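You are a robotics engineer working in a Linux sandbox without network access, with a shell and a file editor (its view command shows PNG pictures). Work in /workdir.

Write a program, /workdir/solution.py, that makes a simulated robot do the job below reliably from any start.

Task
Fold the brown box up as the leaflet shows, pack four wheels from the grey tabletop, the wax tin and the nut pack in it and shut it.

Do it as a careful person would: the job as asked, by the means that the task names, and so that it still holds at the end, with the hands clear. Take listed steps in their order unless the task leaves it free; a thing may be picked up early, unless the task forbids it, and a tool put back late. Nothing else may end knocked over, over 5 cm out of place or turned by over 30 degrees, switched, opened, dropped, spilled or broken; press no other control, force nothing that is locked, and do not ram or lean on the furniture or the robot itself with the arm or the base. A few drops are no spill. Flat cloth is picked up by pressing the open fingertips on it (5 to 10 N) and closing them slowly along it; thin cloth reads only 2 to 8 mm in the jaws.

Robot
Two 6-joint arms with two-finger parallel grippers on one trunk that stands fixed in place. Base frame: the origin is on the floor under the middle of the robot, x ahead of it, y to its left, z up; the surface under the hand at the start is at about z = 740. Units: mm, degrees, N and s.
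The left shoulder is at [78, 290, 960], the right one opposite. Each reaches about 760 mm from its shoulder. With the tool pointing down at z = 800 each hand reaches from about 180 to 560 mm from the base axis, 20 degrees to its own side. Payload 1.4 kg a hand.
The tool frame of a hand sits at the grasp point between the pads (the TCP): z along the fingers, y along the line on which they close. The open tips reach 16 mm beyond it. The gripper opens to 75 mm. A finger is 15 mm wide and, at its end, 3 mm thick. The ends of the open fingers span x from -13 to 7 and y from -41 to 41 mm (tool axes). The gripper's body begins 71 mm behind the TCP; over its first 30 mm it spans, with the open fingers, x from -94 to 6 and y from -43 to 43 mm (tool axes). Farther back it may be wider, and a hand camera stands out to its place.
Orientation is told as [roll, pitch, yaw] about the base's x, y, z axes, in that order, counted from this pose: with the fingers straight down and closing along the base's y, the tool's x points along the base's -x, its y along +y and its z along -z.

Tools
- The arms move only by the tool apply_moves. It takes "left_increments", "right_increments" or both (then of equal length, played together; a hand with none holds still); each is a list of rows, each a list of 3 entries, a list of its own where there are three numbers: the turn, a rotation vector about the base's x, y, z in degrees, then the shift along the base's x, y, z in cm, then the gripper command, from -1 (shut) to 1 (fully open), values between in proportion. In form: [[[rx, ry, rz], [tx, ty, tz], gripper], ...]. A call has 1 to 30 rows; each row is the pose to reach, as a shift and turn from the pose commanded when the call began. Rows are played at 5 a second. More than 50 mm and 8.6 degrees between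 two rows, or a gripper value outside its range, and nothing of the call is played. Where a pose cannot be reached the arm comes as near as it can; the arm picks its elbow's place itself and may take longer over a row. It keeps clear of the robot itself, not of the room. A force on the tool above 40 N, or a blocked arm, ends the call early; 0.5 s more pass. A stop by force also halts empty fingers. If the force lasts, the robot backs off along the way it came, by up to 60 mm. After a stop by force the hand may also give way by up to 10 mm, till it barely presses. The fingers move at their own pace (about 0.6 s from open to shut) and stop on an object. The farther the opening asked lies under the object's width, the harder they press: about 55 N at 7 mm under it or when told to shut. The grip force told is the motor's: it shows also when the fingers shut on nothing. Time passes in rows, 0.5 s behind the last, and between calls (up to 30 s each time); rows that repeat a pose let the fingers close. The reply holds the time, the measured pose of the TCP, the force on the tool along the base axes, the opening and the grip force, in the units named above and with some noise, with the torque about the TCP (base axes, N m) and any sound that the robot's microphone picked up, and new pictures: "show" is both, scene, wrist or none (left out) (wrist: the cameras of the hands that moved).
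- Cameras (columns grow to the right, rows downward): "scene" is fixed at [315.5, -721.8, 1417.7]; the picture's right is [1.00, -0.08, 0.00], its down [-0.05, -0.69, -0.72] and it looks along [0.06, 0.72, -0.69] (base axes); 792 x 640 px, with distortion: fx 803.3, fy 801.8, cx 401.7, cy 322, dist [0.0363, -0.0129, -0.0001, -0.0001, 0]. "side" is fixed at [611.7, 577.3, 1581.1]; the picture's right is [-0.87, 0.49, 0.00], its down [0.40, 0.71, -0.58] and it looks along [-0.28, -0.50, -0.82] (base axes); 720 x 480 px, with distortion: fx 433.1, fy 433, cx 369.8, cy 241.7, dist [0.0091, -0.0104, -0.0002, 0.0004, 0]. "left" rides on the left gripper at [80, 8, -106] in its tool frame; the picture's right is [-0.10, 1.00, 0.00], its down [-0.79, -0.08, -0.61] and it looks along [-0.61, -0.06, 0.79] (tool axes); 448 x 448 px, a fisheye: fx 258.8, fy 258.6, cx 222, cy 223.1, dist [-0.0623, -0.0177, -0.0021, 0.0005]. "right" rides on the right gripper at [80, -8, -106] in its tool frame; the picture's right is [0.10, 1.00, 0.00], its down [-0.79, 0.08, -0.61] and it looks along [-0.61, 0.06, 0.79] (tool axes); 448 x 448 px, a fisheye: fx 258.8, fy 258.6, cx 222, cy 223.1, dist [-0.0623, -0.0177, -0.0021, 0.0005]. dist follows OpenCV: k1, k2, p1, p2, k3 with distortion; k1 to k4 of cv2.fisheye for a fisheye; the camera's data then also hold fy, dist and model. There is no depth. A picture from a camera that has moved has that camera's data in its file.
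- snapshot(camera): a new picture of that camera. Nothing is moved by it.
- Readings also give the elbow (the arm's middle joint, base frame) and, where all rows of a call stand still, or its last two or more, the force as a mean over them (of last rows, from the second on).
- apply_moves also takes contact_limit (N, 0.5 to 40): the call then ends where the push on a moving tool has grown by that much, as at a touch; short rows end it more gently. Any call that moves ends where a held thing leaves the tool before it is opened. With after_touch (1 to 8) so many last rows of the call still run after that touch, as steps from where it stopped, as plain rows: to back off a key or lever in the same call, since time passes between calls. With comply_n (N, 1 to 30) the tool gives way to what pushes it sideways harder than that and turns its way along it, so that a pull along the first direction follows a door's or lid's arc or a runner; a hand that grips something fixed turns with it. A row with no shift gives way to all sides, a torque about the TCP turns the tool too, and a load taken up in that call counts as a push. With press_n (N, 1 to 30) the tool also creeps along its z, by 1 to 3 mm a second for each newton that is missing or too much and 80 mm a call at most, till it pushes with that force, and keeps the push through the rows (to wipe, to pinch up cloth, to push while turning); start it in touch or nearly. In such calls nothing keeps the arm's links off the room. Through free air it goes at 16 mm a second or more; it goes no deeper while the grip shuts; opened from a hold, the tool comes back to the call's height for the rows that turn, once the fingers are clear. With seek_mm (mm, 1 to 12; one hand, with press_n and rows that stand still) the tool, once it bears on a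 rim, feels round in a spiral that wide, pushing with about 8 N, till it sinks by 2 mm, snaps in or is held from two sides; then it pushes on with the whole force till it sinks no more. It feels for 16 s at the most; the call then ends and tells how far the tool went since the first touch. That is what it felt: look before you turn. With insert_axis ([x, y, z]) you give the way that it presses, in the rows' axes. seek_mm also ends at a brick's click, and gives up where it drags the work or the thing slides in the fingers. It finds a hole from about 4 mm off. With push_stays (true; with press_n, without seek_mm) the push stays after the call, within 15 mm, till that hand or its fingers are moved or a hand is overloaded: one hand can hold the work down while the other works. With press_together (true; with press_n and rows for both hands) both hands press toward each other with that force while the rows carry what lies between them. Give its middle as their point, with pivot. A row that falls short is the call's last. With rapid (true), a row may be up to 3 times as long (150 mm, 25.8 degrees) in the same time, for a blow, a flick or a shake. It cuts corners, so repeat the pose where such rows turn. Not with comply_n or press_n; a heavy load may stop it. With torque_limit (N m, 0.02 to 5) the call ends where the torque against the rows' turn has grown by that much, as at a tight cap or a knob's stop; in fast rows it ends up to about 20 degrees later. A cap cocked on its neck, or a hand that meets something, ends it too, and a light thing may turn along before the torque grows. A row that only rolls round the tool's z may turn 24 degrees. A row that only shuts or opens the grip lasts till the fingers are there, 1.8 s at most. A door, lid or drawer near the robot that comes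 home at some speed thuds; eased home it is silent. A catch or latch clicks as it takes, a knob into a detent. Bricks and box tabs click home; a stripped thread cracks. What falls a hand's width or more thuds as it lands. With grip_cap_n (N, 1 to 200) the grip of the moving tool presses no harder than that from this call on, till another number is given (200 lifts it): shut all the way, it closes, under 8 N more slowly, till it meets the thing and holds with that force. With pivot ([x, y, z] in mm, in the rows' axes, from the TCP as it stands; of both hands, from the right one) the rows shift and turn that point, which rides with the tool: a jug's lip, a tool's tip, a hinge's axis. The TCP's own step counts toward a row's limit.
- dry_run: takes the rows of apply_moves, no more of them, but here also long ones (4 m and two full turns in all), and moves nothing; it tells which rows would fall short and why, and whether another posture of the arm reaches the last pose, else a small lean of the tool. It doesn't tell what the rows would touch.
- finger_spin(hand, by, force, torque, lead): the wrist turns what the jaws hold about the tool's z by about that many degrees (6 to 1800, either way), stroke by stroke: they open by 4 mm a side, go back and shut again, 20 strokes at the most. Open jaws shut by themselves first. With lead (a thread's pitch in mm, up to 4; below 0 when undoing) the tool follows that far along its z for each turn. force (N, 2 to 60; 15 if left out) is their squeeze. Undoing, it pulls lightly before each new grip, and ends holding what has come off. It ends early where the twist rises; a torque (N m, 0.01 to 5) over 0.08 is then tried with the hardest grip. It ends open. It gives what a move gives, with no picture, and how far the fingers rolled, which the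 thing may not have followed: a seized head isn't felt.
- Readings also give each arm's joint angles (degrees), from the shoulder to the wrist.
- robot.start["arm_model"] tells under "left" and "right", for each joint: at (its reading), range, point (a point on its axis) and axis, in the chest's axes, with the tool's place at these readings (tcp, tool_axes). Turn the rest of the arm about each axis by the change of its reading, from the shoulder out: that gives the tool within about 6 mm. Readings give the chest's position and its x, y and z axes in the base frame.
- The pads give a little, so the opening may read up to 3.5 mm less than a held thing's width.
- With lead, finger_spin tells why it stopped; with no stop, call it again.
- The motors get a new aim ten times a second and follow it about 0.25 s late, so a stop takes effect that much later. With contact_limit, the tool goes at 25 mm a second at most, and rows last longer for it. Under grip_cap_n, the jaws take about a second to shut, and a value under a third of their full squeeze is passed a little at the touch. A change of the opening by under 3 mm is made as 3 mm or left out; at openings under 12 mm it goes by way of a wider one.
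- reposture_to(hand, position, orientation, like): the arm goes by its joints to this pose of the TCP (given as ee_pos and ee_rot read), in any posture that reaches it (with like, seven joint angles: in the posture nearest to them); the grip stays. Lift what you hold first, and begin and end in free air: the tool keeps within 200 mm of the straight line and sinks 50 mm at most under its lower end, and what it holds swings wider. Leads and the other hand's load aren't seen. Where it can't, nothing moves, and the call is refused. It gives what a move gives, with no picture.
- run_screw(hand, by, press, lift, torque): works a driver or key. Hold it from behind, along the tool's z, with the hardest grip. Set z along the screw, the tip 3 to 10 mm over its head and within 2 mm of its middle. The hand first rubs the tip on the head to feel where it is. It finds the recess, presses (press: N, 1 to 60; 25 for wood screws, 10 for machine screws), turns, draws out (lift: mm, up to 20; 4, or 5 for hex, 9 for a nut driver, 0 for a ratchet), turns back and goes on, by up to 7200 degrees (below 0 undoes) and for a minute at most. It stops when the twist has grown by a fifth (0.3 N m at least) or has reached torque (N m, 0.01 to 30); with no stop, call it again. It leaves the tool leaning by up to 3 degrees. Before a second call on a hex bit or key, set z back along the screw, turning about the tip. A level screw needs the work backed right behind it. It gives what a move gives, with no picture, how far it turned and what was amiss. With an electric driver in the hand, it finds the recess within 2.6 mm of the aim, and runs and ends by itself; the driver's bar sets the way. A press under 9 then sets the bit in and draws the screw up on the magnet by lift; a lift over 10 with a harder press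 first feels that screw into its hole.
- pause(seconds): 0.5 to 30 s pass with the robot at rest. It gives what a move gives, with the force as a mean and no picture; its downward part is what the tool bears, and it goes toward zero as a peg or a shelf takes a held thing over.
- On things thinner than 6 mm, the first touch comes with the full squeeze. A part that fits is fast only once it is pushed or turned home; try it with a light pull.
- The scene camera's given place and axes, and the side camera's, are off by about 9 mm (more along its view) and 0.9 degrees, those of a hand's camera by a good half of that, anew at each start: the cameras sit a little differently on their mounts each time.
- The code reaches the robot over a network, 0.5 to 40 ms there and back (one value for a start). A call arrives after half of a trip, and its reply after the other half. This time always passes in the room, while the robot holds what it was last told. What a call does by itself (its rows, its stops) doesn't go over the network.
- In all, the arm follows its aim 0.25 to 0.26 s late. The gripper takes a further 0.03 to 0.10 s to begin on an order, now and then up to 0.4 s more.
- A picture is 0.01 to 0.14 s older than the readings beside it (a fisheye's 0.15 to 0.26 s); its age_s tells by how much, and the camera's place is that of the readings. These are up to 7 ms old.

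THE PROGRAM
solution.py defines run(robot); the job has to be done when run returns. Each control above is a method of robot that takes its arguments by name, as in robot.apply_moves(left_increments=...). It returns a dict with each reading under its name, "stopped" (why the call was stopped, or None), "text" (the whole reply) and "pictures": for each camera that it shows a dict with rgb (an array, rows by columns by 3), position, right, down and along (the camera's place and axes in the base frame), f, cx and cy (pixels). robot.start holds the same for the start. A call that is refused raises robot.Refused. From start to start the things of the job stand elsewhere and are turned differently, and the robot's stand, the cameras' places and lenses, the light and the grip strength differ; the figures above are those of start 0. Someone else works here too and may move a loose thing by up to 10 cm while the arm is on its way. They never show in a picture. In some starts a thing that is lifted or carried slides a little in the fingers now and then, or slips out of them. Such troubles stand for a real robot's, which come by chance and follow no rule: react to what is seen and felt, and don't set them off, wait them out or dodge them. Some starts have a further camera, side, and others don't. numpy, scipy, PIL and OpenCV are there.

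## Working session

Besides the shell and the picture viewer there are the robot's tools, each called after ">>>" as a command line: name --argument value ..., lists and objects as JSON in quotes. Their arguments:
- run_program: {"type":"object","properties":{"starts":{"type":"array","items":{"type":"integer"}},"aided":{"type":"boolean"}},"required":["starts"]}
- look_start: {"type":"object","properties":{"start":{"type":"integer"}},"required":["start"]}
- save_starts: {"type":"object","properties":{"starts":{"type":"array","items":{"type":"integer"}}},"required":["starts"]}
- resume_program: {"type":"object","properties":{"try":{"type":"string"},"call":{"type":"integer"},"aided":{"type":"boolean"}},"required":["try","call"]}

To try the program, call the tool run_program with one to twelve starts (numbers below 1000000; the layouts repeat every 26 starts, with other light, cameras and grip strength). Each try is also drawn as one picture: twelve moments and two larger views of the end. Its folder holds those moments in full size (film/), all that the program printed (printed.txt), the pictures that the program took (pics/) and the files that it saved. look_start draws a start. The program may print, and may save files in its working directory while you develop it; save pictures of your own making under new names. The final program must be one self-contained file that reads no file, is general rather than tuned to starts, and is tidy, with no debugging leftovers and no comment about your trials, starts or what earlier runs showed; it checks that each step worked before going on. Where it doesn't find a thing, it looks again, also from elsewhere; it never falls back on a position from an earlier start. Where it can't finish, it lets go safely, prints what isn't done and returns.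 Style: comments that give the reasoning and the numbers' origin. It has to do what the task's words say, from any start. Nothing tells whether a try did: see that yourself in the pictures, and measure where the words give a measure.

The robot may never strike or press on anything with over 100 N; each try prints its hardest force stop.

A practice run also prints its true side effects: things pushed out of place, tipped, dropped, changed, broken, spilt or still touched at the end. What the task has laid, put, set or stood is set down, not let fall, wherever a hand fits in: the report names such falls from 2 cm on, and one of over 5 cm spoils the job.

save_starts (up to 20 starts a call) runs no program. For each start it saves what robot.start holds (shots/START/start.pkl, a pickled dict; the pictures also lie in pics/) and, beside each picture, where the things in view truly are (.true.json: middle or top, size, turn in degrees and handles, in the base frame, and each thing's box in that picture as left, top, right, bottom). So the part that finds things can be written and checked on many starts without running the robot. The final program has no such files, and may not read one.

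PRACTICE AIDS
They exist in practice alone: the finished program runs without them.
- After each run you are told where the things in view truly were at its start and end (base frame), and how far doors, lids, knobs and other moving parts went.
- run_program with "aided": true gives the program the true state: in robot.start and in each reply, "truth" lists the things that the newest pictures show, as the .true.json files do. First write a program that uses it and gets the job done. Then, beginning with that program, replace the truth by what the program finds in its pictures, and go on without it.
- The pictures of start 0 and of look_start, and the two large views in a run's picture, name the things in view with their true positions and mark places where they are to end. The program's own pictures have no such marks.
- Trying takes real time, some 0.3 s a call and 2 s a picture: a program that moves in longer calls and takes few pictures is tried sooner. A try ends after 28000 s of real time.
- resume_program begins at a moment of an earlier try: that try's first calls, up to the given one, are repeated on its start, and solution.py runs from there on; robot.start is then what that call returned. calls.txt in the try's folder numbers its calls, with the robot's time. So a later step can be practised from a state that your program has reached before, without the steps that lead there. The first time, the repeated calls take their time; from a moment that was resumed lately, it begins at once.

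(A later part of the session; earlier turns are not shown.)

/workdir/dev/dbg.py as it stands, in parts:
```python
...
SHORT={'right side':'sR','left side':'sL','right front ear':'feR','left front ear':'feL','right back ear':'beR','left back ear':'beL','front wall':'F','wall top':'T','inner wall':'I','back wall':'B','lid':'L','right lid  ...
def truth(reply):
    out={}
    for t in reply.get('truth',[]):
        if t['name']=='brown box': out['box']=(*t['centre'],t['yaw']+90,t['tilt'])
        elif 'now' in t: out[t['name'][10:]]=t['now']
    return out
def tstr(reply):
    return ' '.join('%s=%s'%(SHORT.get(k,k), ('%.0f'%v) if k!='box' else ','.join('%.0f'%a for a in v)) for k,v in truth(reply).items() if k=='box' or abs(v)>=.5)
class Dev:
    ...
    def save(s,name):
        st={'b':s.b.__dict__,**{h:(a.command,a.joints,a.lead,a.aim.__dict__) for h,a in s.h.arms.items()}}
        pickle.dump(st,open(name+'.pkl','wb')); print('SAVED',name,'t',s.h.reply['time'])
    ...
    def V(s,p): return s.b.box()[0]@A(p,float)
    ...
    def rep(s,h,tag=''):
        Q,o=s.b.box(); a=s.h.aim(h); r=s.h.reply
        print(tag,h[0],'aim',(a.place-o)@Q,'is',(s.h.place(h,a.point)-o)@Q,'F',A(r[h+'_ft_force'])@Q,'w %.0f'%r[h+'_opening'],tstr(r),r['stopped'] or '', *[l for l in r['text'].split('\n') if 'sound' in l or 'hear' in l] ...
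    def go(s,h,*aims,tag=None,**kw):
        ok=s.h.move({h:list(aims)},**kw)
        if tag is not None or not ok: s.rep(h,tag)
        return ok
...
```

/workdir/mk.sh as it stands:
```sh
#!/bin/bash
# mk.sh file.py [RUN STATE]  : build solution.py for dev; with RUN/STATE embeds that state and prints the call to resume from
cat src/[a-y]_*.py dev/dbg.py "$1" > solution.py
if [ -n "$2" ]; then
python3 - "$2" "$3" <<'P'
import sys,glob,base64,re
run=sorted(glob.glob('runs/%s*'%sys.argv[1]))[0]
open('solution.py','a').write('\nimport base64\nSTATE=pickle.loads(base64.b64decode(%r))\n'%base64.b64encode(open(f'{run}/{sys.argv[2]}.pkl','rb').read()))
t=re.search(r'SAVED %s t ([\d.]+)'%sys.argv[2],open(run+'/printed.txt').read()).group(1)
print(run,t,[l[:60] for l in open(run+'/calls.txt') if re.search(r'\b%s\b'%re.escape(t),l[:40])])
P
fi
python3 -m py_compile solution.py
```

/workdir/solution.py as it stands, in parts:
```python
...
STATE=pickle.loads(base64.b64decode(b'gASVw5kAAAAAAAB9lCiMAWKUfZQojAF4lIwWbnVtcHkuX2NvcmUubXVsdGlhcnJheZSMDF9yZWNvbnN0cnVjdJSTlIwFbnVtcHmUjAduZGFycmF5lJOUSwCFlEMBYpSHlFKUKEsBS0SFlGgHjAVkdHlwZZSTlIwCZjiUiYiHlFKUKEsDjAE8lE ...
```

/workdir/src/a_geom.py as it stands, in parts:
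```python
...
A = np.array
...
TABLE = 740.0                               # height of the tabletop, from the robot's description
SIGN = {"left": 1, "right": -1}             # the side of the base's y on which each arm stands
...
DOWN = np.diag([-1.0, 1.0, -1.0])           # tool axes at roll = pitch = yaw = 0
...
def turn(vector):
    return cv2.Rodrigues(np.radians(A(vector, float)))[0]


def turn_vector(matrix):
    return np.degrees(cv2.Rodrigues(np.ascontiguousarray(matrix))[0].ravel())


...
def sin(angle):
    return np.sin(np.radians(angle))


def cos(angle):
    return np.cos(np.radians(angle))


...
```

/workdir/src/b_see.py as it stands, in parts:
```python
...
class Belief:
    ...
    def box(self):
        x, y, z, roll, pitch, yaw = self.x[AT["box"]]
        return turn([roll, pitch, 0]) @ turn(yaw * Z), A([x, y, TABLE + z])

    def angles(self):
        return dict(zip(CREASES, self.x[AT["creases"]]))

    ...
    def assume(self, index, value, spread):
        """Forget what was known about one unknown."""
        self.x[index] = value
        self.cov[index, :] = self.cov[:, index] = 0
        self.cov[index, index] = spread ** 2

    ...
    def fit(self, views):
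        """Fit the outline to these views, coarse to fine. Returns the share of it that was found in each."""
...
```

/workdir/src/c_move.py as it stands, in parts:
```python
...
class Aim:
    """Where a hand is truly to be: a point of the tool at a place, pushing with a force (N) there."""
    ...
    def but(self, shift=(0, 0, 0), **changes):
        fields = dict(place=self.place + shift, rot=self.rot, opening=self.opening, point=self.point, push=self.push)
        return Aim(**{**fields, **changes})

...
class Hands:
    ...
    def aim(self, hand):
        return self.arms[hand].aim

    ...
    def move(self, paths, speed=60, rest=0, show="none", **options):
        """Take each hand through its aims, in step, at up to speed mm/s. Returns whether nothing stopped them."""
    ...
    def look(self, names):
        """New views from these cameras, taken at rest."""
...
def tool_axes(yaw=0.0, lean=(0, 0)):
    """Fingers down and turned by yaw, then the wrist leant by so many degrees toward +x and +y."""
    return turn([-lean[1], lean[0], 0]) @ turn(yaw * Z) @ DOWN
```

>>> resume_program --try "013_start24" --call 17 --aided true

```text
start 24: the program ran to its end; ended at 64 s after 12 calls; force stops 0; side effects: tyre box is still touched; picture: runs/018_start24/film.png
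truly, at the start (base frame, mm): brown box middle [340.0, -43.0, 742.0], turned -83.0 degrees; wheel middle [318.0, 181.0, 754.0], turned -80.0 degrees; brown box inside top [341.0, -42.0, 743.0], turned -83.0 degrees; wheel middle [361.0, 320.0, 754.0], turned -74.0 degrees; wheel middle [463.0, 341.0, 754.0], turned -44.0 degrees; wheel middle [414.0, 187.0, 754.0], turned -52.0 degrees; wax tin middle [570.0, -275.0, 753.0], turned -9.0 degrees; nut pack middle [399.0, -339.0, 751.0], turned -177.0 degrees; brown box front wall middle [234.0, -56.0, 741.0], turned to 0.0 degrees (shut 90.0, open 0.0); brown box wall top middle [206.0, -59.0, 741.0], turned to 0.0 degrees (shut 90.0, open 0.0); brown box inner wall middle [179.0, -62.0, 741.0], turned to 0.0 degrees (shut 90.0, open 0.0); brown box right front ear middle [250.0, -191.0, 742.0], turned to 0.0 degrees (shut 90.0, open 0.0); brown box right side middle [356.0, -178.0, 742.0], turned to -0.0 degrees (shut 90.0, open 0.0); brown box left front ear middle [216.0, 79.0, 742.0], turned to 0.0 degrees (shut 90.0, open 0.0); brown box left side middle [323.0, 93.0, 742.0], turned to -0.0 degrees (shut 90.0, open 0.0); brown box back wall middle [445.0, -29.0, 742.0], turned to -0.0 degrees (shut 90.0, open 0.0)
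truly, at the end (base frame, mm): brown box middle [340.0, -42.0, 741.0], turned -83.0 degrees; wheel middle [318.0, 181.0, 754.0], turned -80.0 degrees; brown box inside top [341.0, -42.0, 743.0], turned -83.0 degrees; wheel middle [361.0, 320.0, 754.0], turned -74.0 degrees; wheel middle [463.0, 341.0, 754.0], turned -44.0 degrees; wheel middle [414.0, 187.0, 754.0], turned -52.0 degrees; wax tin middle [570.0, -275.0, 753.0], turned -9.0 degrees; nut pack middle [399.0, -339.0, 751.0], turned -177.0 degrees; brown box right front ear middle [250.0, -191.0, 742.0], turned to -0.0 degrees (shut 90.0, open 0.0); brown box left side middle [323.0, 93.0, 741.0], turned to 0.1 degrees (shut 90.0, open 0.0); brown box front wall middle [234.0, -56.0, 742.0], turned to 0.0 degrees (shut 90.0, open 0.0); brown box back wall middle [445.0, -29.0, 742.0], turned to 0.2 degrees (shut 90.0, open 0.0); brown box right side middle [356.0, -178.0, 741.0], turned to 0.0 degrees (shut 90.0, open 0.0); brown box wall top middle [206.0, -59.0, 742.0], turned to -0.0 degrees (shut 90.0, open 0.0); brown box left front ear middle [216.0, 79.0, 742.0], turned to 0.0 degrees (shut 90.0, open 0.0); brown box left back ear middle [428.0, 105.0, 742.0], turned to 0.0 degrees (shut 90.0, open 0.0)
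truly, parts that move: brown box front wall turns from 90 (shut) to 0 (open) degrees: 0 at the start, 0 to 0 on the way, 0 at the end; brown box wall top turns from 90 (shut) to 0 (open) degrees: 0 at the start, 0 to 0 on the way, -0 at the end; brown box inner wall turns from 90 (shut) to 0 (open) degrees: 0 at the start, 0 to 0 on the way, 0 at the end; brown box right front ear turns from 90 (shut) to 0 (open) degrees: 0 at the start, 0 to 0 on the way, -0 at the end; brown box right side turns from 90 (shut) to 0 (open) degrees: -0 at the start, -0 to -0 on the way, 0 at the end; brown box left front ear turns from 90 (shut) to 0 (open) degrees: 0 at the start, 0 to 0 on the way, 0 at the end; brown box left side turns from 90 (shut) to 0 (open) degrees: -0 at the start, -0 to 0.1 on the way, 0.1 at the end; brown box back wall turns from 90 (shut) to 0 (open) degrees: -0 at the start, -0 to 0.2 on the way, 0.2 at the end
down r aim [-130.3 -156.7   -0. ] is [-134.8 -161.    11.3] F [ 0.8 -1.   1.9] w 40 box=340,-42,741,7,0 
edge r aim [-127.7 -151.3   -0. ] is [-102.1 -135.1   20.3] F [-2.3 -0.6 -1.7] w 40 box=340,-42,741,7,0 
th8 r aim [-127.2 -151.3    9.7] is [ -94.9 -132.5   34.9] F [ 3.  -0.1 -1.8] w 40 box=340,-42,741,7,0 
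th16 r aim [-125.8 -151.3   17.7] is [ -92.7 -132.4   43.4] F [ 1.4  0.2 -1.7] w 40 box=340,-42,741,7,0 
th24 r aim [-123.4 -151.3   25.5] is [ -88.  -132.    51.6] F [ 0.1  0.6 -1.2] w 40 box=340,-42,741,7,0 
th32 r aim [-120.2 -151.3   31.6] is [ -85.7 -132.1   57.4] F [ 0.5  1.2 -2. ] w 40 box=340,-42,741,7,0 
th40 r aim [-116.2 -151.3   37.1] is [ -82.5 -132.2   62.8] F [-0.4 -0.2 -2.1] w 40 box=340,-42,741,7,0 
th48 r aim [-111.4 -151.3   42. ] is [ -79.1 -132.    66.7] F [ 0.2  0.6 -1.7] w 40 box=340,-42,741,7,0 
off r aim [-117.4 -176.3   37. ] is [-116.5 -177.1   51.9] F [0.6 1.2 0. ] w 40 box=340,-42,741,7,0 
box=340,-42,741,7,0
SAVED s2 t 63.5
```

```bash
cd /workdir && cat > dev/e3.py <<'E'
def run(robot):
    d=Dev(robot,STATE); H=d.h
    def dry(h,p,R):
        c,cR=H.arms[h].command
        r=robot.dry_run(**{h+'_increments':[[turn_vector(R@cR.T).tolist(),((A(p)-c)/10).tolist(),0.]]})
        return r
    r=dry('right',[200,-200,756],DOWN); print({k:v for k,v in r.items() if k!='truth'})
    r=dry('right',[300,-200,756],DOWN); print(r['text']); good=r['text']
    H.move({'left':[H.aim('left').but([0,0,20],push=(0,0,0)),Aim([300,330,960],DOWN,0)],'right':[H.aim('right').but([0,0,100],push=(0,0,0))]},speed=150)
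    for yaw,z in ((0,756),(0,730),(0,790),(0,820),(0,850),(90,756),(-90,756),(-90,820)):
        lo,hi=60,330
        for i in range(6):
            m=(lo+hi)/2
            t=dry('right',[m,-100,z],tool_axes(yaw))['text']
            if t==good: hi=m
            else: lo=m; bad=t
        print(yaw,z,hi,bad[:150])
E
./mk.sh dev/e3.py 013 s1
```

```text
runs/013_start24 41.5 ['17 41.5 s apply_moves\n']
```

>>> resume_program --try "013_start24" --call 17

```text
start 24: the program ran to its end; ended at 47 s after 51 calls; force stops 0; side effects: none; picture: runs/019_start24/film.png
truly, at the start (base frame, mm): brown box middle [340.0, -43.0, 742.0], turned -83.0 degrees; wheel middle [318.0, 181.0, 754.0], turned -80.0 degrees; brown box inside top [341.0, -42.0, 743.0], turned -83.0 degrees; wheel middle [361.0, 320.0, 754.0], turned -74.0 degrees; wheel middle [463.0, 341.0, 754.0], turned -44.0 degrees; wheel middle [414.0, 187.0, 754.0], turned -52.0 degrees; wax tin middle [570.0, -275.0, 753.0], turned -9.0 degrees; nut pack middle [399.0, -339.0, 751.0], turned -177.0 degrees; brown box front wall middle [234.0, -56.0, 741.0], turned to 0.0 degrees (shut 90.0, open 0.0); brown box wall top middle [206.0, -59.0, 741.0], turned to 0.0 degrees (shut 90.0, open 0.0); brown box inner wall middle [179.0, -62.0, 741.0], turned to 0.0 degrees (shut 90.0, open 0.0); brown box right front ear middle [250.0, -191.0, 742.0], turned to 0.0 degrees (shut 90.0, open 0.0); brown box right side middle [356.0, -178.0, 742.0], turned to -0.0 degrees (shut 90.0, open 0.0); brown box left front ear middle [216.0, 79.0, 742.0], turned to 0.0 degrees (shut 90.0, open 0.0); brown box left side middle [323.0, 93.0, 742.0], turned to -0.0 degrees (shut 90.0, open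 0.0); brown box back wall middle [445.0, -29.0, 742.0], turned to -0.0 degrees (shut 90.0, open 0.0)
truly, at the end (base frame, mm): brown box middle [339.0, -42.0, 741.0], turned -83.0 degrees; wheel middle [318.0, 181.0, 754.0], turned -80.0 degrees; brown box inside top [341.0, -42.0, 743.0], turned -83.0 degrees; wheel middle [361.0, 320.0, 754.0], turned -74.0 degrees; wheel middle [463.0, 341.0, 754.0], turned -44.0 degrees; wheel middle [414.0, 187.0, 754.0], turned -52.0 degrees; wax tin middle [570.0, -275.0, 753.0], turned -9.0 degrees; nut pack middle [399.0, -339.0, 751.0], turned -177.0 degrees; brown box right side middle [356.0, -178.0, 742.0], turned to 0.0 degrees (shut 90.0, open 0.0); brown box right back ear middle [461.0, -164.0, 742.0], turned to 0.0 degrees (shut 90.0, open 0.0); brown box right front ear middle [250.0, -191.0, 742.0], turned to 0.0 degrees (shut 90.0, open 0.0); brown box back wall middle [445.0, -29.0, 742.0], turned to 0.1 degrees (shut 90.0, open 0.0); brown box front wall middle [234.0, -55.0, 742.0], turned to 0.0 degrees (shut 90.0, open 0.0); brown box right lid wing middle [564.0, -141.0, 742.0], turned to -0.0 degrees (shut 90.0, open 0.0); brown box wall top middle [206.0, -59.0, 742.0], turned to -0.0 degrees (shut 90.0, open 0.0); brown box inner wall middle [179.0, -62.0, 742.0], turned to -0.0 degrees (shut 90.0, open 0.0)
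truly, parts that move: brown box front wall turns from 90 (shut) to 0 (open) degrees: 0 at the start, 0 to 0 on the way, 0 at the end; brown box wall top turns from 90 (shut) to 0 (open) degrees: 0 at the start, 0 to 0 on the way, -0 at the end; brown box inner wall turns from 90 (shut) to 0 (open) degrees: 0 at the start, 0 to 0 on the way, -0 at the end; brown box right front ear turns from 90 (shut) to 0 (open) degrees: 0 at the start, 0 to 0 on the way, 0 at the end; brown box right side turns from 90 (shut) to 0 (open) degrees: -0 at the start, -0 to -0 on the way, 0 at the end; brown box left front ear turns from 90 (shut) to 0 (open) degrees: 0 at the start, 0 to 0 on the way, 0 at the end; brown box left side turns from 90 (shut) to 0 (open) degrees: -0 at the start, -0 to -0 on the way, 0 at the end; brown box back wall turns from 90 (shut) to 0 (open) degrees: -0 at the start, -0 to 0.2 on the way, 0.1 at the end
{'stopped': None, 'text': "right hand would fall short: row 1 (row 1: the arm would meet the robot's body; short by 71.0 mm and 11.0 degrees; another posture of the arm reaches the last pose)", 'right hand would fall short': "row 1 (row 1: the arm would meet the robot's body; short by 71.0 mm and 11.0 degrees; another posture of the arm reaches the last pose)", 'pictures': {}}
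every row is in reach
0 756 169.6875 right hand would fall short: row 1 (row 1: the arm would meet the robot's body; short by 7.0 mm and 1.0 degrees; no clear posture reaches the last pos
0 730 266.71875 right hand would fall short: row 1 (row 1: the arm would meet the robot's body; short by 9.0 mm and 1.0 degrees; no clear posture reaches the last pos
0 790 169.6875 right hand would fall short: row 1 (row 1: the arm would meet the robot's body; short by 6.0 mm and 1.0 degrees; no clear posture reaches the last pos
0 820 169.6875 right hand would fall short: row 1 (row 1: the arm would meet the robot's body; short by 6.0 mm and 1.0 degrees; no clear posture reaches the last pos
0 850 169.6875 right hand would fall short: row 1 (row 1: the arm would meet the robot's body; short by 6.0 mm and 1.0 degrees; no clear posture reaches the last pos
90 756 207.65625 right hand would fall short: row 1 (row 1: the arm would meet the robot's body; short by 3.0 mm and 1.0 degrees; no clear posture reaches the last pos
-90 756 330 right hand would fall short: row 1 (row 1: joint 6 at its end (1 is at the shoulder); short by 4.0 mm and 2.0 degrees; no clear posture reaches the la
-90 820 330 right hand would fall short: row 1 (row 1: joint 6 at its end (1 is at the shoulder); short by 3.0 mm and 2.0 degrees; no clear posture reaches the la
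```

```bash
cd /workdir
cat >> dev/dbg.py <<'E'
def _show(s,tag=''):
    b=s.b; print(tag,'est',b.x[[0,1,5]],' '.join('%s=%.0f'%(SHORT[k],v) for k,v in b.angles().items() if abs(v)>.5),'| true',tstr(s.h.reply))
Dev.show=_show
E
cat > dev/e3.py <<'E'
def run(robot):
    d=Dev(robot,STATE); H=d.h; b=d.b; TIP=A([0,0,16.])
    a=d.aim((60,0,3),DOWN,75,TIP)
    d.go('right',a.but([0,0,50]),speed=150); d.go('right',a.but([0,0,8]),a.but(push=(0,0,-6)),tag='press',speed=40)
    Q,o=b.box(); goal=A([390,-70,TABLE])
    d.go('right',Aim(goal+[60,0,3],DOWN,75,TIP,(0,0,-6)),speed=40,tag='drag',show='scene')
    d.go('right',H.aim('right').but(push=(0,0,0)),H.aim('right').but([0,0,100],push=(0,0,0)),show='both',rest=2)
    b.assume(0,390,20);b.assume(1,-70,20);b.assume(5,0,5)
    print(b.fit(H.look(['scene','right']))); d.show(); d.save('s1')
E
./mk.sh dev/e3.py 013 s0
```

```text
runs/013_start24 30.8 ['11 30.8 s apply_moves\n']
```

>>> resume_program --try "013_start24" --call 11 --aided true

```text
start 24: the program ran to its end; ended at 41 s after 4 calls; force stops 0; side effects: none; picture: runs/020_start24/film.png
truly, at the start (base frame, mm): brown box middle [340.0, -43.0, 742.0], turned -83.0 degrees; wheel middle [318.0, 181.0, 754.0], turned -80.0 degrees; brown box inside top [341.0, -42.0, 743.0], turned -83.0 degrees; wheel middle [361.0, 320.0, 754.0], turned -74.0 degrees; wheel middle [463.0, 341.0, 754.0], turned -44.0 degrees; wheel middle [414.0, 187.0, 754.0], turned -52.0 degrees; wax tin middle [570.0, -275.0, 753.0], turned -9.0 degrees; nut pack middle [399.0, -339.0, 751.0], turned -177.0 degrees; brown box front wall middle [234.0, -56.0, 741.0], turned to 0.0 degrees (shut 90.0, open 0.0); brown box wall top middle [206.0, -59.0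, 741.0], turned to 0.0 degrees (shut 90.0, open 0.0); brown box inner wall middle [179.0, -62.0, 741.0], turned to 0.0 degrees (shut 90.0, open 0.0); brown box right front ear middle [250.0, -191.0, 742.0], turned to 0.0 degrees (shut 90.0, open 0.0); brown box right side middle [356.0, -178.0, 742.0], turned to -0.0 degrees (shut 90.0, open 0.0); brown box left front ear middle [216.0, 79.0, 742.0], turned to 0.0 degrees (shut 90.0, open 0.0); brown box left side middle [323.0, 93.0, 742.0], turned to -0.0 degrees (shut 90.0, open 0.0); brown box back wall middle [445.0, -29.0, 742.0], turned to -0.0 degrees (shut 90.0, open 0.0)
truly, at the end (base frame, mm): brown box middle [365.0, -64.0, 742.0], turned -83.0 degrees; wheel middle [318.0, 181.0, 754.0], turned -80.0 degrees; brown box inside top [366.0, -64.0, 743.0], turned -83.0 degrees; wheel middle [361.0, 320.0, 754.0], turned -74.0 degrees; wheel middle [463.0, 341.0, 754.0], turned -44.0 degrees; wheel middle [414.0, 187.0, 754.0], turned -52.0 degrees; wax tin middle [570.0, -275.0, 753.0], turned -9.0 degrees; nut pack middle [399.0, -339.0, 751.0], turned -177.0 degrees; brown box back wall middle [470.0, -51.0, 741.0], turned to -0.0 degrees (shut 90.0, open 0.0); brown box lid middle [570.0, -39.0, 741.0], turned to 0.0 degrees (shut 90.0, open 0.0); brown box right back ear middle [486.0, -186.0, 742.0], turned to 0.1 degrees (shut 90.0, open 0.0); brown box right side middle [382.0, -199.0, 742.0], turned to 0.1 degrees (shut 90.0, open 0.0); brown box left back ear middle [453.0, 84.0, 742.0], turned to 0.1 degrees (shut 90.0, open 0.0); brown box right lid wing middle [589.0, -163.0, 742.0], turned to 0.0 degrees (shut 90.0, open 0.0); brown box left side middle [348.0, 71.0, 742.0], turned to 0.1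 degrees (shut 90.0, open 0.0); brown box left lid wing middle [558.0, 87.0, 742.0], turned to 0.0 degrees (shut 90.0, open 0.0)
truly, parts that move: brown box front wall turns from 90 (shut) to 0 (open) degrees: 0 at the start, 0 to 0.1 on the way, 0 at the end; brown box wall top turns from 90 (shut) to 0 (open) degrees: 0 at the start, 0 to 0 on the way, -0 at the end; brown box inner wall turns from 90 (shut) to 0 (open) degrees: 0 at the start, 0 to 0 on the way, 0 at the end; brown box right front ear turns from 90 (shut) to 0 (open) degrees: 0 at the start, 0 to 0 on the way, 0 at the end; brown box right side turns from 90 (shut) to 0 (open) degrees: -0 at the start, -0 to 0.1 on the way, 0.1 at the end; brown box left front ear turns from 90 (shut) to 0 (open) degrees: 0 at the start, 0 to 0 on the way, 0 at the end; brown box left side turns from 90 (shut) to 0 (open) degrees: -0 at the start, -0 to 0.1 on the way, 0.1 at the end; brown box back wall turns from 90 (shut) to 0 (open) degrees: -0 at the start, -0 to 0.2 on the way, -0 at the end
press r aim [60.  0.  3.] is [58.4 -0.3  4.3] F [3.9 1.3 8.6] w 75 box=340,-43,741,7,0 
drag r aim [109.8 -40.4   3.5] is [ 91.4 -33.5   3.8] F [-7.5 -0.1  6. ] w 75 box=363,-63,741,7,0 
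[np.float64(0.9775784753363229), np.float64(1.0)]
 est [361.6 -63.9   6.4]  | true box=365,-64,742,7,0
SAVED s1 t 41.3
```

```bash
cd /workdir && cat > dev/e3.py <<'E'
def run(robot):
    d=Dev(robot,STATE); H=d.h; Q,o=d.b.box(); TIP=A([0,0,16.])
    R=turn([0,0,26.6])@turn([0,0,-12])@turn([12,0,0])@turn([0,-5,0])@DOWN; w=40; tp=A([6.7,-20,15.7]); N=5.5
    n=A([.447,-.894,0]); c=A([124.2,-154,0.]); piv=A([78.5,0,1.5])
    d.go('right',d.aim(c+10*n+[0,0,60],R,w,tp),speed=150,rest=2,show='wrist'); print(d.b.fit(H.look(['right'])))
    Rl=tool_axes(0,(0,8))
    d.go('left',d.aim((0,20,60),Rl,0,TIP),speed=150)
    d.go('left',d.aim((0,20,10),Rl,0,TIP),d.aim((0,20,3),Rl,0,TIP,(0,0,-14)),tag='press')
    d.go('right',d.aim(c+6*n+[0,0,6],R,w,tp),speed=60)
    d.go('right',d.aim(c+3*n,R,w,tp,(0,0,-1)),speed=25,tag='down')
    d.go('right',d.aim(c-3*n,R,w,tp,-N*n+[0,0,-1]),speed=10,tag='edge')
    for th in (8,16,24,32,40,48):
        T=turn([0,-th,0]); p=piv+T@(c-3*n+[0,0,1.5]-piv)+[0,0,min(4,th/6)]
        if not d.go('right',d.aim(p,R,w,tp,T@(-N*n+[0,0,min(2,th/12)])),tag='th%d'%th,speed=50,show='both'): return
    d.go('right',H.aim('right').but(d.V([6,-25,-5]),push=(0,0,0)),tag='off',show='both',rest=2)
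    H.reply=robot.pause(seconds=10); print(tstr(robot.snapshot(camera='scene')))
    d.save('s2')
E
./mk.sh dev/e3.py 020 s1
```

```text
runs/020_start24 41.3 ['15 41.3 s apply_moves\n']
```

>>> resume_program --try "020_start24" --call 15 --aided true

```text
start 24: the program ran to its end; ended at 69 s after 15 calls; force stops 1, the hardest at 40 N; side effects: none; picture: runs/021_start24/film.png
truly, at the start (base frame, mm): brown box middle [340.0, -43.0, 742.0], turned -83.0 degrees; wheel middle [318.0, 181.0, 754.0], turned -80.0 degrees; brown box inside top [341.0, -42.0, 743.0], turned -83.0 degrees; wheel middle [361.0, 320.0, 754.0], turned -74.0 degrees; wheel middle [463.0, 341.0, 754.0], turned -44.0 degrees; wheel middle [414.0, 187.0, 754.0], turned -52.0 degrees; wax tin middle [570.0, -275.0, 753.0], turned -9.0 degrees; nut pack middle [399.0, -339.0, 751.0], turned -177.0 degrees; brown box front wall middle [234.0, -56.0, 741.0], turned to 0.0 degrees (shut 90.0, open 0.0); brown box wall top middle [206.0, -59.0, 741.0], turned to 0.0 degrees (shut 90.0, open 0.0); brown box inner wall middle [179.0, -62.0, 741.0], turned to 0.0 degrees (shut 90.0, open 0.0); brown box right front ear middle [250.0, -191.0, 742.0], turned to 0.0 degrees (shut 90.0, open 0.0); brown box right side middle [356.0, -178.0, 742.0], turned to -0.0 degrees (shut 90.0, open 0.0); brown box left front ear middle [216.0, 79.0, 742.0], turned to 0.0 degrees (shut 90.0, open 0.0); brown box left side middle [323.0, 93.0, 742.0], turned to -0.0 degrees (shut 90.0, open 0.0); brown box back wall middle [445.0, -29.0, 742.0], turned to -0.0 degrees (shut 90.0, open 0.0)
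truly, at the end (base frame, mm): brown box middle [347.0, -37.0, 742.0], turned -84.0 degrees; wheel middle [318.0, 181.0, 754.0], turned -80.0 degrees; brown box inside top [348.0, -36.0, 743.0], turned -84.0 degrees; wheel middle [361.0, 320.0, 754.0], turned -74.0 degrees; wheel middle [463.0, 341.0, 754.0], turned -44.0 degrees; wheel middle [414.0, 187.0, 754.0], turned -52.0 degrees; wax tin middle [570.0, -275.0, 753.0], turned -9.0 degrees; nut pack middle [399.0, -339.0, 751.0], turned -177.0 degrees; brown box right back ear middle [465.0, -162.0, 742.0], turned to 0.4 degrees (shut 90.0, open 0.0); brown box back wall middle [453.0, -26.0, 742.0], turned to -0.0 degrees (shut 90.0, open 0.0); brown box right lid wing middle [569.0, -141.0, 742.0], turned to 0.0 degrees (shut 90.0, open 0.0); brown box front wall middle [241.0, -47.0, 742.0], turned to -0.0 degrees (shut 90.0, open 0.0); brown box right side middle [360.0, -172.0, 742.0], turned to -0.0 degrees (shut 90.0, open 0.0); brown box left side middle [334.0, 99.0, 742.0], turned to 0.1 degrees (shut 90.0, open 0.0); brown box wall top middle [213.0, -50.0, 742.0], turned to 0.0 degrees (shut 90.0, open 0.0); brown box left back ear middle [439.0, 109.0, 742.0], turned to 0.1 degrees (shut 90.0, open 0.0)
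truly, parts that move: brown box front wall turns from 90 (shut) to 0 (open) degrees: 0 at the start, 0 to 0.1 on the way, -0 at the end; brown box wall top turns from 90 (shut) to 0 (open) degrees: 0 at the start, 0 to 0 on the way, 0 at the end; brown box inner wall turns from 90 (shut) to 0 (open) degrees: 0 at the start, 0 to 0 on the way, 0 at the end; brown box right front ear turns from 90 (shut) to 0 (open) degrees: 0 at the start, 0 to 0 on the way, 0 at the end; brown box right side turns from 90 (shut) to 0 (open) degrees: -0 at the start, -0 to 0.1 on the way, -0 at the end; brown box left front ear turns from 90 (shut) to 0 (open) degrees: 0 at the start, 0 to 0 on the way, -0 at the end; brown box left side turns from 90 (shut) to 0 (open) degrees: -0 at the start, -0 to 0.1 on the way, 0.1 at the end; brown box back wall turns from 90 (shut) to 0 (open) degrees: -0 at the start, -0 to 0.3 on the way, -0 at the end
[np.float64(0.9910714285714286)]
press l aim [-2.5 23.4 21.9] is [-2.5 23.4 21.9] F [ 0.4 -0.1  0.4] w 0 box=365,-64,741,7,0 stopped in row 7 (left hand): the force on the tool passed its limit at 40 N (the readings are from after the stop); the commanded pose is now the measured one
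down r aim [ 125.5 -156.7    0. ] is [ 125.6 -158.8    2. ] F [-3.7 -0.8  2.5] w 40 box=365,-64,741,7,0 
edge r aim [ 122.9 -151.3    0. ] is [ 104.3 -127.6    4.1] F [-3.9 -0.9 -0. ] w 40 box=347,-37,742,6,0 
th8 r aim [ 122.4 -151.3    9. ] is [ 101.4 -124.4   11.3] F [ 1.  -0.1 -2.7] w 40 box=347,-37,742,6,0 
th16 r aim [ 121.1 -151.3   16.4] is [  98.5 -124.1   20.9] F [ 7.1  0.3 -1.4] w 40 box=347,-37,742,6,0 
th24 r aim [ 119.  -151.3   23.5] is [  89.8 -124.4   25.7] F [ 1.4 -0.3 -0.3] w 40 box=347,-37,742,6,0 
th32 r aim [ 116.1 -151.3   29. ] is [  87.5 -124.6   33.2] F [ 5.6  0.3 -1.3] w 40 box=347,-37,742,6,0 
th40 r aim [ 112.5 -151.3   34. ] is [  84.2 -124.8   35.6] F [ 6.6  1.4 -0.6] w 40 box=347,-37,742,6,0 
th48 r aim [ 108.2 -151.3   38.5] is [  80.8 -125.9   39.4] F [ 8.3 -0.1 -1.4] w 40 box=347,-37,742,6,0 
off r aim [ 114.2 -176.3   33.5] is [ 114.4 -176.    36.7] F [-2.3 -0.3 -0.5] w 40 box=347,-37,742,6,0 
box=347,-37,742,6,0
SAVED s2 t 68.9
```

```bash
cd /workdir
cat >> dev/dbg.py <<'E'
TIP=A([0,0,16.])
def _go(s,h,*aims,tag=None,**kw):
    ok=s.h.move({h:list(aims)},**kw)
    if tag is not None or not ok: s.rep(h,tag)
    if not ok: raise SystemExit
def _press(s,h,xy,N,R=None,z=3):
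    R=tool_axes(0,(0,5*SIGN[h])) if R is None else R
    a=s.aim((*xy,z),R,0,TIP)
    s.go(h,a.but([0,0,70]),a.but([0,0,12]),speed=150)
    s.go(h,a.but([0,0,-5]),speed=20); s.go(h,a.but([0,0,-1],push=(0,0,-N)),tag='press')
def _lift(s,h,dz=70):
    a=s.h.aim(h); s.go(h,a.but(push=(0,0,0)),a.but([0,0,dz],push=(0,0,0)),speed=120)
def _see(s,*names,tag='see'):
    sh=s.b.fit(s.h.look(names)); s.show(tag+' '+str(np.round(sh,2)*100))
Dev.go=_go; Dev.press=_press; Dev.lift=_lift; Dev.see=_see
E
python3 - <<'E'
s=open('/workdir/dev/e3.py').read()
a=s.index("    Rl=tool_axes"); b=s.index("    d.go('right',d.aim(c+6*n")
open('/workdir/dev/e3.py','w').write(s[:a]+"    d.press('left',(0,20),16)\n"+s[b:])
E
./mk.sh dev/e3.py 020 s1
```

```text
runs/020_start24 41.3 ['15 41.3 s apply_moves\n']
```

>>> resume_program --try "020_start24" --call 15 --aided true

```text
start 24: the program ran to its end; ended at 54 s after 8 calls; force stops 0; side effects: tyre box is still touched; tyre box right back ear is still touched; picture: runs/022_start24/film.png
truly, at the start (base frame, mm): brown box middle [340.0, -43.0, 742.0], turned -83.0 degrees; wheel middle [318.0, 181.0, 754.0], turned -80.0 degrees; brown box inside top [341.0, -42.0, 743.0], turned -83.0 degrees; wheel middle [361.0, 320.0, 754.0], turned -74.0 degrees; wheel middle [463.0, 341.0, 754.0], turned -44.0 degrees; wheel middle [414.0, 187.0, 754.0], turned -52.0 degrees; wax tin middle [570.0, -275.0, 753.0], turned -9.0 degrees; nut pack middle [399.0, -339.0, 751.0], turned -177.0 degrees; brown box front wall middle [234.0, -56.0, 741.0], turned to 0.0 degrees (shut 90.0, open 0.0); brown box wall top middle [206.0, -59.0, 741.0], turned to 0.0 degrees (shut 90.0, open 0.0); brown box inner wall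 middle [179.0, -62.0, 741.0], turned to 0.0 degrees (shut 90.0, open 0.0); brown box right front ear middle [250.0, -191.0, 742.0], turned to 0.0 degrees (shut 90.0, open 0.0); brown box right side middle [356.0, -178.0, 742.0], turned to -0.0 degrees (shut 90.0, open 0.0); brown box left front ear middle [216.0, 79.0, 742.0], turned to 0.0 degrees (shut 90.0, open 0.0); brown box left side middle [323.0, 93.0, 742.0], turned to -0.0 degrees (shut 90.0, open 0.0); brown box back wall middle [445.0, -29.0, 742.0], turned to -0.0 degrees (shut 90.0, open 0.0)
truly, at the end (base frame, mm): brown box middle [365.0, -64.0, 741.0], turned -83.0 degrees; wheel middle [318.0, 181.0, 754.0], turned -80.0 degrees; brown box inside top [366.0, -64.0, 743.0], turned -83.0 degrees; wheel middle [361.0, 320.0, 754.0], turned -74.0 degrees; wheel middle [463.0, 341.0, 754.0], turned -44.0 degrees; wheel middle [414.0, 187.0, 754.0], turned -52.0 degrees; wax tin middle [570.0, -275.0, 753.0], turned -9.0 degrees; nut pack middle [399.0, -339.0, 751.0], turned -177.0 degrees; brown box right back ear middle [486.0, -186.0, 744.0], turned to 4.8 degrees (shut 90.0, open 0.0); brown box right lid wing middle [589.0, -163.0, 742.0], turned to 0.0 degrees (shut 90.0, open 0.0); brown box front wall middle [259.0, -77.0, 742.0], turned to 0.0 degrees (shut 90.0, open 0.0); brown box back wall middle [470.0, -51.0, 742.0], turned to 0.0 degrees (shut 90.0, open 0.0); brown box left side middle [348.0, 71.0, 742.0], turned to 0.1 degrees (shut 90.0, open 0.0); brown box right side middle [381.0, -199.0, 742.0], turned to 0.7 degrees (shut 90.0, open 0.0); brown box wall top middle [232.0, -81.0, 742.0], turned to -0.0 degrees (shut 90.0, open 0.0); brown box left back ear middle [453.0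, 84.0, 742.0], turned to 0.1 degrees (shut 90.0, open 0.0)
truly, parts that move: brown box front wall turns from 90 (shut) to 0 (open) degrees: 0 at the start, 0 to 0.1 on the way, 0 at the end; brown box wall top turns from 90 (shut) to 0 (open) degrees: 0 at the start, 0 to 0 on the way, -0 at the end; brown box inner wall turns from 90 (shut) to 0 (open) degrees: 0 at the start, 0 to 0 on the way, 0 at the end; brown box right front ear turns from 90 (shut) to 0 (open) degrees: 0 at the start, 0 to 0 on the way, 0 at the end; brown box right side turns from 90 (shut) to 0 (open) degrees: -0 at the start, -0 to 0.7 on the way, 0.7 at the end; brown box left front ear turns from 90 (shut) to 0 (open) degrees: 0 at the start, 0 to 0 on the way, 0 at the end; brown box left side turns from 90 (shut) to 0 (open) degrees: -0 at the start, -0 to 0.1 on the way, 0.1 at the end; brown box back wall turns from 90 (shut) to 0 (open) degrees: -0 at the start, -0 to 0.2 on the way, 0 at the end
[np.float64(0.9910714285714286)]
press l aim [ 0. 20.  2.] is [ 0.1 21.2  2.2] F [-0.8  0.5 13.6] w 0 box=365,-64,741,7,0 
down r aim [ 125.5 -156.7    0. ] is [ 125.1 -158.8    1.5] F [ 1.6 -0.4  4.4] w 40 box=365,-64,741,7,0 
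edge r aim [ 122.9 -151.3    0. ] is [ 120.4 -150.4    2.7] F [ 1.4 -5.1  1.8] w 40 box=365,-64,741,7,0 
th8 r aim [ 122.4 -151.3    9. ] is [ 120.5 -150.5    7.9] F [ 9.8 -4.2 -2. ] w 41 box=365,-64,741,7,0 beR=5 sR=1
```

```bash
cd /workdir && sed -i 's/    if not ok: raise SystemExit/    if not ok: raise Unfinished("stop")\n    return True/' dev/dbg.py && ./mk.sh dev/e3.py 020 s1
```

```text
runs/020_start24 41.3 ['15 41.3 s apply_moves\n']
```

>>> resume_program --try "020_start24" --call 15 --aided true

```text
start 24: the program ran to its end; ended at 70 s after 16 calls; force stops 0; side effects: tyre box is still touched; picture: runs/023_start24/film.png
truly, at the start (base frame, mm): brown box middle [340.0, -43.0, 742.0], turned -83.0 degrees; wheel middle [318.0, 181.0, 754.0], turned -80.0 degrees; brown box inside top [341.0, -42.0, 743.0], turned -83.0 degrees; wheel middle [361.0, 320.0, 754.0], turned -74.0 degrees; wheel middle [463.0, 341.0, 754.0], turned -44.0 degrees; wheel middle [414.0, 187.0, 754.0], turned -52.0 degrees; wax tin middle [570.0, -275.0, 753.0], turned -9.0 degrees; nut pack middle [399.0, -339.0, 751.0], turned -177.0 degrees; brown box front wall middle [234.0, -56.0, 741.0], turned to 0.0 degrees (shut 90.0, open 0.0); brown box wall top middle [206.0, -59.0, 741.0], turned to 0.0 degrees (shut 90.0, open 0.0); brown box inner wall middle [179.0, -62.0, 741.0], turned to 0.0 degrees (shut 90.0, open 0.0); brown box right front ear middle [250.0, -191.0, 742.0], turned to 0.0 degrees (shut 90.0, open 0.0); brown box right side middle [356.0, -178.0, 742.0], turned to -0.0 degrees (shut 90.0, open 0.0); brown box left front ear middle [216.0, 79.0, 742.0], turned to 0.0 degrees (shut 90.0, open 0.0); brown box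 left side middle [323.0, 93.0, 742.0], turned to -0.0 degrees (shut 90.0, open 0.0); brown box back wall middle [445.0, -29.0, 742.0], turned to -0.0 degrees (shut 90.0, open 0.0)
truly, at the end (base frame, mm): brown box middle [365.0, -64.0, 741.0], turned -83.0 degrees; wheel middle [318.0, 181.0, 754.0], turned -80.0 degrees; brown box inside top [366.0, -64.0, 743.0], turned -83.0 degrees; wheel middle [361.0, 320.0, 754.0], turned -74.0 degrees; wheel middle [463.0, 341.0, 754.0], turned -44.0 degrees; wheel middle [414.0, 187.0, 754.0], turned -52.0 degrees; wax tin middle [570.0, -275.0, 753.0], turned -9.0 degrees; nut pack middle [399.0, -339.0, 751.0], turned -177.0 degrees; brown box right back ear middle [485.0, -186.0, 751.0], turned to 20.3 degrees (shut 90.0, open 0.0); brown box front wall middle [259.0, -77.0, 742.0], turned to 0.0 degrees (shut 90.0, open 0.0); brown box back wall middle [470.0, -51.0, 741.0], turned to 0.0 degrees (shut 90.0, open 0.0); brown box left side middle [348.0, 71.0, 742.0], turned to 0.1 degrees (shut 90.0, open 0.0); brown box right lid wing middle [589.0, -163.0, 742.0], turned to 0.0 degrees (shut 90.0, open 0.0); brown box right side middle [381.0, -199.0, 742.0], turned to 1.0 degrees (shut 90.0, open 0.0); brown box wall top middle [231.0, -81.0, 742.0], turned to -0.0 degrees (shut 90.0, open 0.0); brown box left back ear middle [453.0, 84.0, 742.0], turned to 0.1 degrees (shut 90.0, open 0.0)
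truly, parts that move: brown box front wall turns from 90 (shut) to 0 (open) degrees: 0 at the start, 0 to 0.1 on the way, 0 at the end; brown box wall top turns from 90 (shut) to 0 (open) degrees: 0 at the start, 0 to 0 on the way, -0 at the end; brown box inner wall turns from 90 (shut) to 0 (open) degrees: 0 at the start, 0 to 0 on the way, 0 at the end; brown box right front ear turns from 90 (shut) to 0 (open) degrees: 0 at the start, 0 to 0 on the way, 0 at the end; brown box right side turns from 90 (shut) to 0 (open) degrees: -0 at the start, -0 to 4.2 on the way, 1 at the end; brown box left front ear turns from 90 (shut) to 0 (open) degrees: 0 at the start, 0 to 0 on the way, 0 at the end; brown box left side turns from 90 (shut) to 0 (open) degrees: -0 at the start, -0 to 0.1 on the way, 0.1 at the end; brown box back wall turns from 90 (shut) to 0 (open) degrees: -0 at the start, -0 to 0.2 on the way, 0 at the end
[np.float64(0.9910714285714286)]
press l aim [ 0. 20.  2.] is [ 0.1 21.2  2.2] F [-0.8  0.5 13.6] w 0 box=365,-64,741,7,0 
down r aim [ 125.5 -156.7    0. ] is [ 125.1 -158.8    1.5] F [ 1.6 -0.4  4.4] w 40 box=365,-64,741,7,0 
edge r aim [ 122.9 -151.3    0. ] is [ 120.4 -150.4    2.7] F [ 1.4 -5.1  1.8] w 40 box=365,-64,741,7,0 
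th8 r aim [ 122.4 -151.3    9. ] is [ 120.4 -150.6    8.6] F [ 2.4 -4.4 -2.3] w 41 box=365,-64,741,7,0 beR=6 sR=1 
th16 r aim [ 121.1 -151.3   16.4] is [ 119.1 -150.1   16.8] F [11.5 -4.1 -2.9] w 41 box=365,-64,741,7,0 beR=15 sR=3 
th24 r aim [ 119.  -151.3   23.5] is [ 116.5 -149.4   24.6] F [ 8.  -4.5 -1.4] w 40 box=365,-64,741,7,0 beR=25 sR=4 
th32 r aim [ 116.1 -151.3   29. ] is [ 113.1 -149.    30.7] F [10.6 -3.9 -0.5] w 41 box=365,-64,741,7,0 beR=34 sR=4 
th40 r aim [ 112.5 -151.3   34. ] is [ 109.5 -148.8   35.5] F [ 9.9 -3.8 -1. ] w 40 box=365,-64,741,7,0 beR=42 sR=4 
th48 r aim [ 108.2 -151.3   38.5] is [ 105.7 -148.7   39. ] F [ 8.  -4.6 -0.5] w 40 box=365,-64,741,7,0 beR=49 sR=4 
off r aim [ 114.2 -176.3   33.5] is [ 112.5 -176.2   33.7] F [-4.   0.2  0.7] w 40 box=365,-64,741,7,0 beR=20 sR=1 
box=365,-64,741,7,0 beR=20 sR=1
SAVED s2 t 70.3
```

```bash
cd /workdir && cat > dev/e3.py <<'E'
def run(robot):
    d=Dev(robot,STATE); H=d.h; Q,o=d.b.box()
    R=turn([45,0,0])@DOWN; w=40; tp=A([6.7,-20,15.7])
    def flap(th,r,x,out=1.5): return A([x,-111.5,1.5])+r*A([0,-cos(th),sin(th)])-out*A([0,sin(th),cos(th)])
    d.go('right',d.aim((110,-175,30),R,w,tp),d.aim((110,-170,6),R,w,tp),tag='out')
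    d.go('right',d.aim((110,-147,5),R,w,tp),tag='under',speed=30,show='both')
    d.go('right',d.aim((84,-146,9),R,w,tp,(0,2,3)),tag='root',speed=30,show='both')
    for th in (35,50):
        d.go('right',d.aim(flap(th,36,84),R,w,tp,5*A([0,sin(th),cos(th)])),tag='th%d'%th,speed=40,show='both')
    d.go('right',d.aim(flap(50,36,30),R,w,tp,4*A([0,sin(th),cos(th)])),tag='slid',speed=40,show='both')
    d.save('s3')
    def pinch(th,w,r=20): return d.aim(flap(th,r,30,0),turn([90-th,0,0])@DOWN,w,(6.7,0,15.7))
    for th in (50,70,90,110,125):
        t0=truth(H.reply)['right side']
        if th>50: d.go('right',pinch(t0+10,40))
        d.go('right',pinch(max(t0+10,50) if th>50 else 50,0),rest=3)
        d.go('right',*[pinch(t,0) for t in np.linspace(max(t0+10,50) if th>50 else 50,th,4)],tag='th%d'%th,show='both',rest=2)
        d.go('right',pinch(max(40,th-20),75),pinch(max(40,th-35),75),tag='   rel',show='scene',rest=3)
E
./mk.sh dev/e3.py 023 s2
```

```text
runs/023_start24 70.3 ['30 70.3 s pause\n', '31 70.3 s snapshot\n']
```

>>> resume_program --try "023_start24" --call 30 --aided true

```text
start 24: the program crashed; ended at 87 s after 10 calls; force stops 1, the hardest at 40 N; side effects: tyre box right back ear is still touched; picture: runs/024_start24/film.png
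truly, at the start (base frame, mm): brown box middle [340.0, -43.0, 742.0], turned -83.0 degrees; wheel middle [318.0, 181.0, 754.0], turned -80.0 degrees; brown box inside top [341.0, -42.0, 743.0], turned -83.0 degrees; wheel middle [361.0, 320.0, 754.0], turned -74.0 degrees; wheel middle [463.0, 341.0, 754.0], turned -44.0 degrees; wheel middle [414.0, 187.0, 754.0], turned -52.0 degrees; wax tin middle [570.0, -275.0, 753.0], turned -9.0 degrees; nut pack middle [399.0, -339.0, 751.0], turned -177.0 degrees; brown box front wall middle [234.0, -56.0, 741.0], turned to 0.0 degrees (shut 90.0, open 0.0); brown box wall top middle [206.0, -59.0, 741.0], turned to 0.0 degrees (shut 90.0, open 0.0); brown box inner wall middle [179.0, -62.0, 741.0], turned to 0.0 degrees (shut 90.0, open 0.0); brown box right front ear middle [250.0, -191.0, 742.0], turned to 0.0 degrees (shut 90.0, open 0.0); brown box right side middle [356.0, -178.0, 742.0], turned to -0.0 degrees (shut 90.0, open 0.0); brown box left front ear middle [216.0, 79.0, 742.0], turned to 0.0 degrees (shut 90.0, open 0.0); brown box left side middle [323.0, 93.0, 742.0], turned to -0.0 degrees (shut 90.0, open 0.0); brown box back wall middle [445.0, -29.0, 742.0], turned to -0.0 degrees (shut 90.0, open 0.0)
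truly, at the end (base frame, mm): brown box middle [364.0, -63.0, 741.0], turned -83.0 degrees; wheel middle [318.0, 181.0, 754.0], turned -80.0 degrees; brown box inside top [365.0, -63.0, 743.0], turned -83.0 degrees; wheel middle [361.0, 320.0, 754.0], turned -74.0 degrees; wheel middle [463.0, 341.0, 754.0], turned -44.0 degrees; wheel middle [414.0, 187.0, 754.0], turned -52.0 degrees; wax tin middle [570.0, -273.0, 753.0], turned -9.0 degrees; nut pack middle [399.0, -339.0, 751.0], turned -177.0 degrees; brown box right back ear middle [434.0, -192.0, 756.0], turned to 148.7 degrees (shut 90.0, open 0.0); brown box right side middle [380.0, -198.0, 742.0], turned to 0.4 degrees (shut 90.0, open 0.0); brown box front wall middle [258.0, -76.0, 742.0], turned to 0.0 degrees (shut 90.0, open 0.0); brown box back wall middle [469.0, -51.0, 741.0], turned to 0.0 degrees (shut 90.0, open 0.0); brown box left side middle [347.0, 72.0, 742.0], turned to 0.1 degrees (shut 90.0, open 0.0); brown box wall top middle [230.0, -79.0, 742.0], turned to -0.0 degrees (shut 90.0, open 0.0); brown box right lid wing middle [588.0, -163.0, 742.0], turned to 0.0 degrees (shut 90.0, open 0.0); brown box left front ear middle [241.0, 59.0, 742.0], turned to 0.0 degrees (shut 90.0, open 0.0)
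truly, parts that move: brown box front wall turns from 90 (shut) to 0 (open) degrees: 0 at the start, 0 to 0.1 on the way, 0 at the end; brown box wall top turns from 90 (shut) to 0 (open) degrees: 0 at the start, 0 to 0 on the way, -0 at the end; brown box inner wall turns from 90 (shut) to 0 (open) degrees: 0 at the start, 0 to 0 on the way, 0 at the end; brown box right front ear turns from 90 (shut) to 0 (open) degrees: 0 at the start, 0 to 0 on the way, 0 at the end; brown box right side turns from 90 (shut) to 0 (open) degrees: -0 at the start, -0 to 16.4 on the way, 0.4 at the end; brown box left front ear turns from 90 (shut) to 0 (open) degrees: 0 at the start, 0 to 0 on the way, 0 at the end; brown box left side turns from 90 (shut) to 0 (open) degrees: -0 at the start, -0 to 0.1 on the way, 0.1 at the end; brown box back wall turns from 90 (shut) to 0 (open) degrees: -0 at the start, -0 to 0.2 on the way, 0 at the end
out r aim [ 110. -170.    6.] is [ 110.  -170.     6.4] F [-0.3 -0.5  0.9] w 40 box=365,-64,741,7,0 beR=20 sR=1 
under r aim [ 110. -147.    5.] is [ 110.4 -148.7    4.9] F [ 3.9 -1.5 -0.2] w 40 box=365,-64,741,7,0 beR=20 sR=1 
root r aim [  84. -146.    9.] is [  96.5 -144.6   18.1] F [ 5.8 -2.8 -1.4] w 40 box=365,-64,741,7,0 beR=52 sR=4 
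th35 r aim [  84.  -141.8   20.9] is [  91.4 -139.2   28.5] F [ 5.  -3.7 -3.3] w 40 box=364,-64,741,7,0 beR=64 sR=12 
th50 r aim [  84.  -135.8   28.1] is [  88.4 -135.    33.2] F [ 3.6 -5.8 -3.2] w 40 box=364,-64,741,7,0 beR=72 sR=16 
slid r aim [  30.  -135.8   28.1] is [  29.4 -121.5   40.7] F [ 4.2 -0.4 -1.2] w 40 box=364,-64,741,7,0 beR=144 sR=3 
SAVED s3 t 79.4
th50 r aim [  30.  -124.4   16.8] is [  26.5 -122.4   18.4] F [-0.8 -0.4  1.1] w 0 box=364,-64,741,7,0 beR=166 sR=2 
   rel r aim [  30.  -126.8   14.4] is [  29.8 -111.9   41.8] F [-3.4  2.8  7.1] w 74 box=364,-64,741,7,0 beR=172 
None r aim [  59.6 -147.8   44. ] is [  59.6 -147.8   44. ] F [ 4.  -2.5 -0.8] w 40 box=364,-63,741,7,0 beR=149 stopped in row 6 (right hand): the force on the tool passed its limit at 40 N (the readings are from after the stop); the commanded pose is now the measured one
Traceback (most recent call last):
  File "solution.py", line 774, in run
    if th>50: d.go('right',pinch(t0+10,40))
              ~~~~^^^^^^^^^^^^^^^^^^^^^^^^^
  File "solution.py", line 748, in _go
    if not ok: raise Unfinished("stop")
               ^^^^^^^^^^^^^^^^^^^^^^^^
<run_path>.Unfinished: stop
```

```bash
cd /workdir
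cat > dev/e3.py <<'E'
def run(robot):
    d=Dev(robot,STATE); H=d.h; Q,o=d.b.box()
    R=turn([45,0,0])@DOWN; w=55; tp=A([6.7,-w/2,15.7]); x=100
    def flap(th,r,x,out=1.5): return A([x,-111.5,1.5])+r*A([0,-cos(th),sin(th)])-out*A([0,sin(th),cos(th)])
    def pinch(th,w,r=18,push=(0,0,0)): return d.aim(flap(th,r,x,0),turn([90-th,0,0])@DOWN,w,(6.7,0,15.7),push)
    d.go('right',d.aim((x,-175,30),R,w,tp),d.aim((x,-170,6),R,w,tp),tag='out')
    d.go('right',d.aim((x,-145,5),R,w,tp),tag='under',speed=30,show='both')
    for w in (40,28,16,0):
        d.go('right',pinch(45,w) if w<30 else d.aim((x,-138,5),R,w,(6.7,-w/2,15.7)),tag='w%d'%w,speed=30,show='both',rest=1)
    d.go('right',pinch(60,0,push=(0,0,-2)),tag='60',show='both')
    d.lift('left'); d.go('left',Aim([330,250,960],DOWN,75),speed=150)
    d.save('s3')
    for th in (90,115):
        d.go('right',*[pinch(t,0,push=(0,0,-3)) for t in np.linspace(th-20,th,3)],tag='th%d'%th,show='both',rest=2)
    d.go('right',pinch(100,0),tag='back',show='both')
    d.go('right',pinch(90,50),tag='   rel',show='both',rest=3)
    d.go('right',pinch(90,50,90),tag='   off',show='both',rest=2)
    d.save('s4')
E
./mk.sh dev/e3.py 023 s2
```

```text
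runs/023_start24 70.3 ['30 70.3 s pause\n', '31 70.3 s snapshot\n']
```

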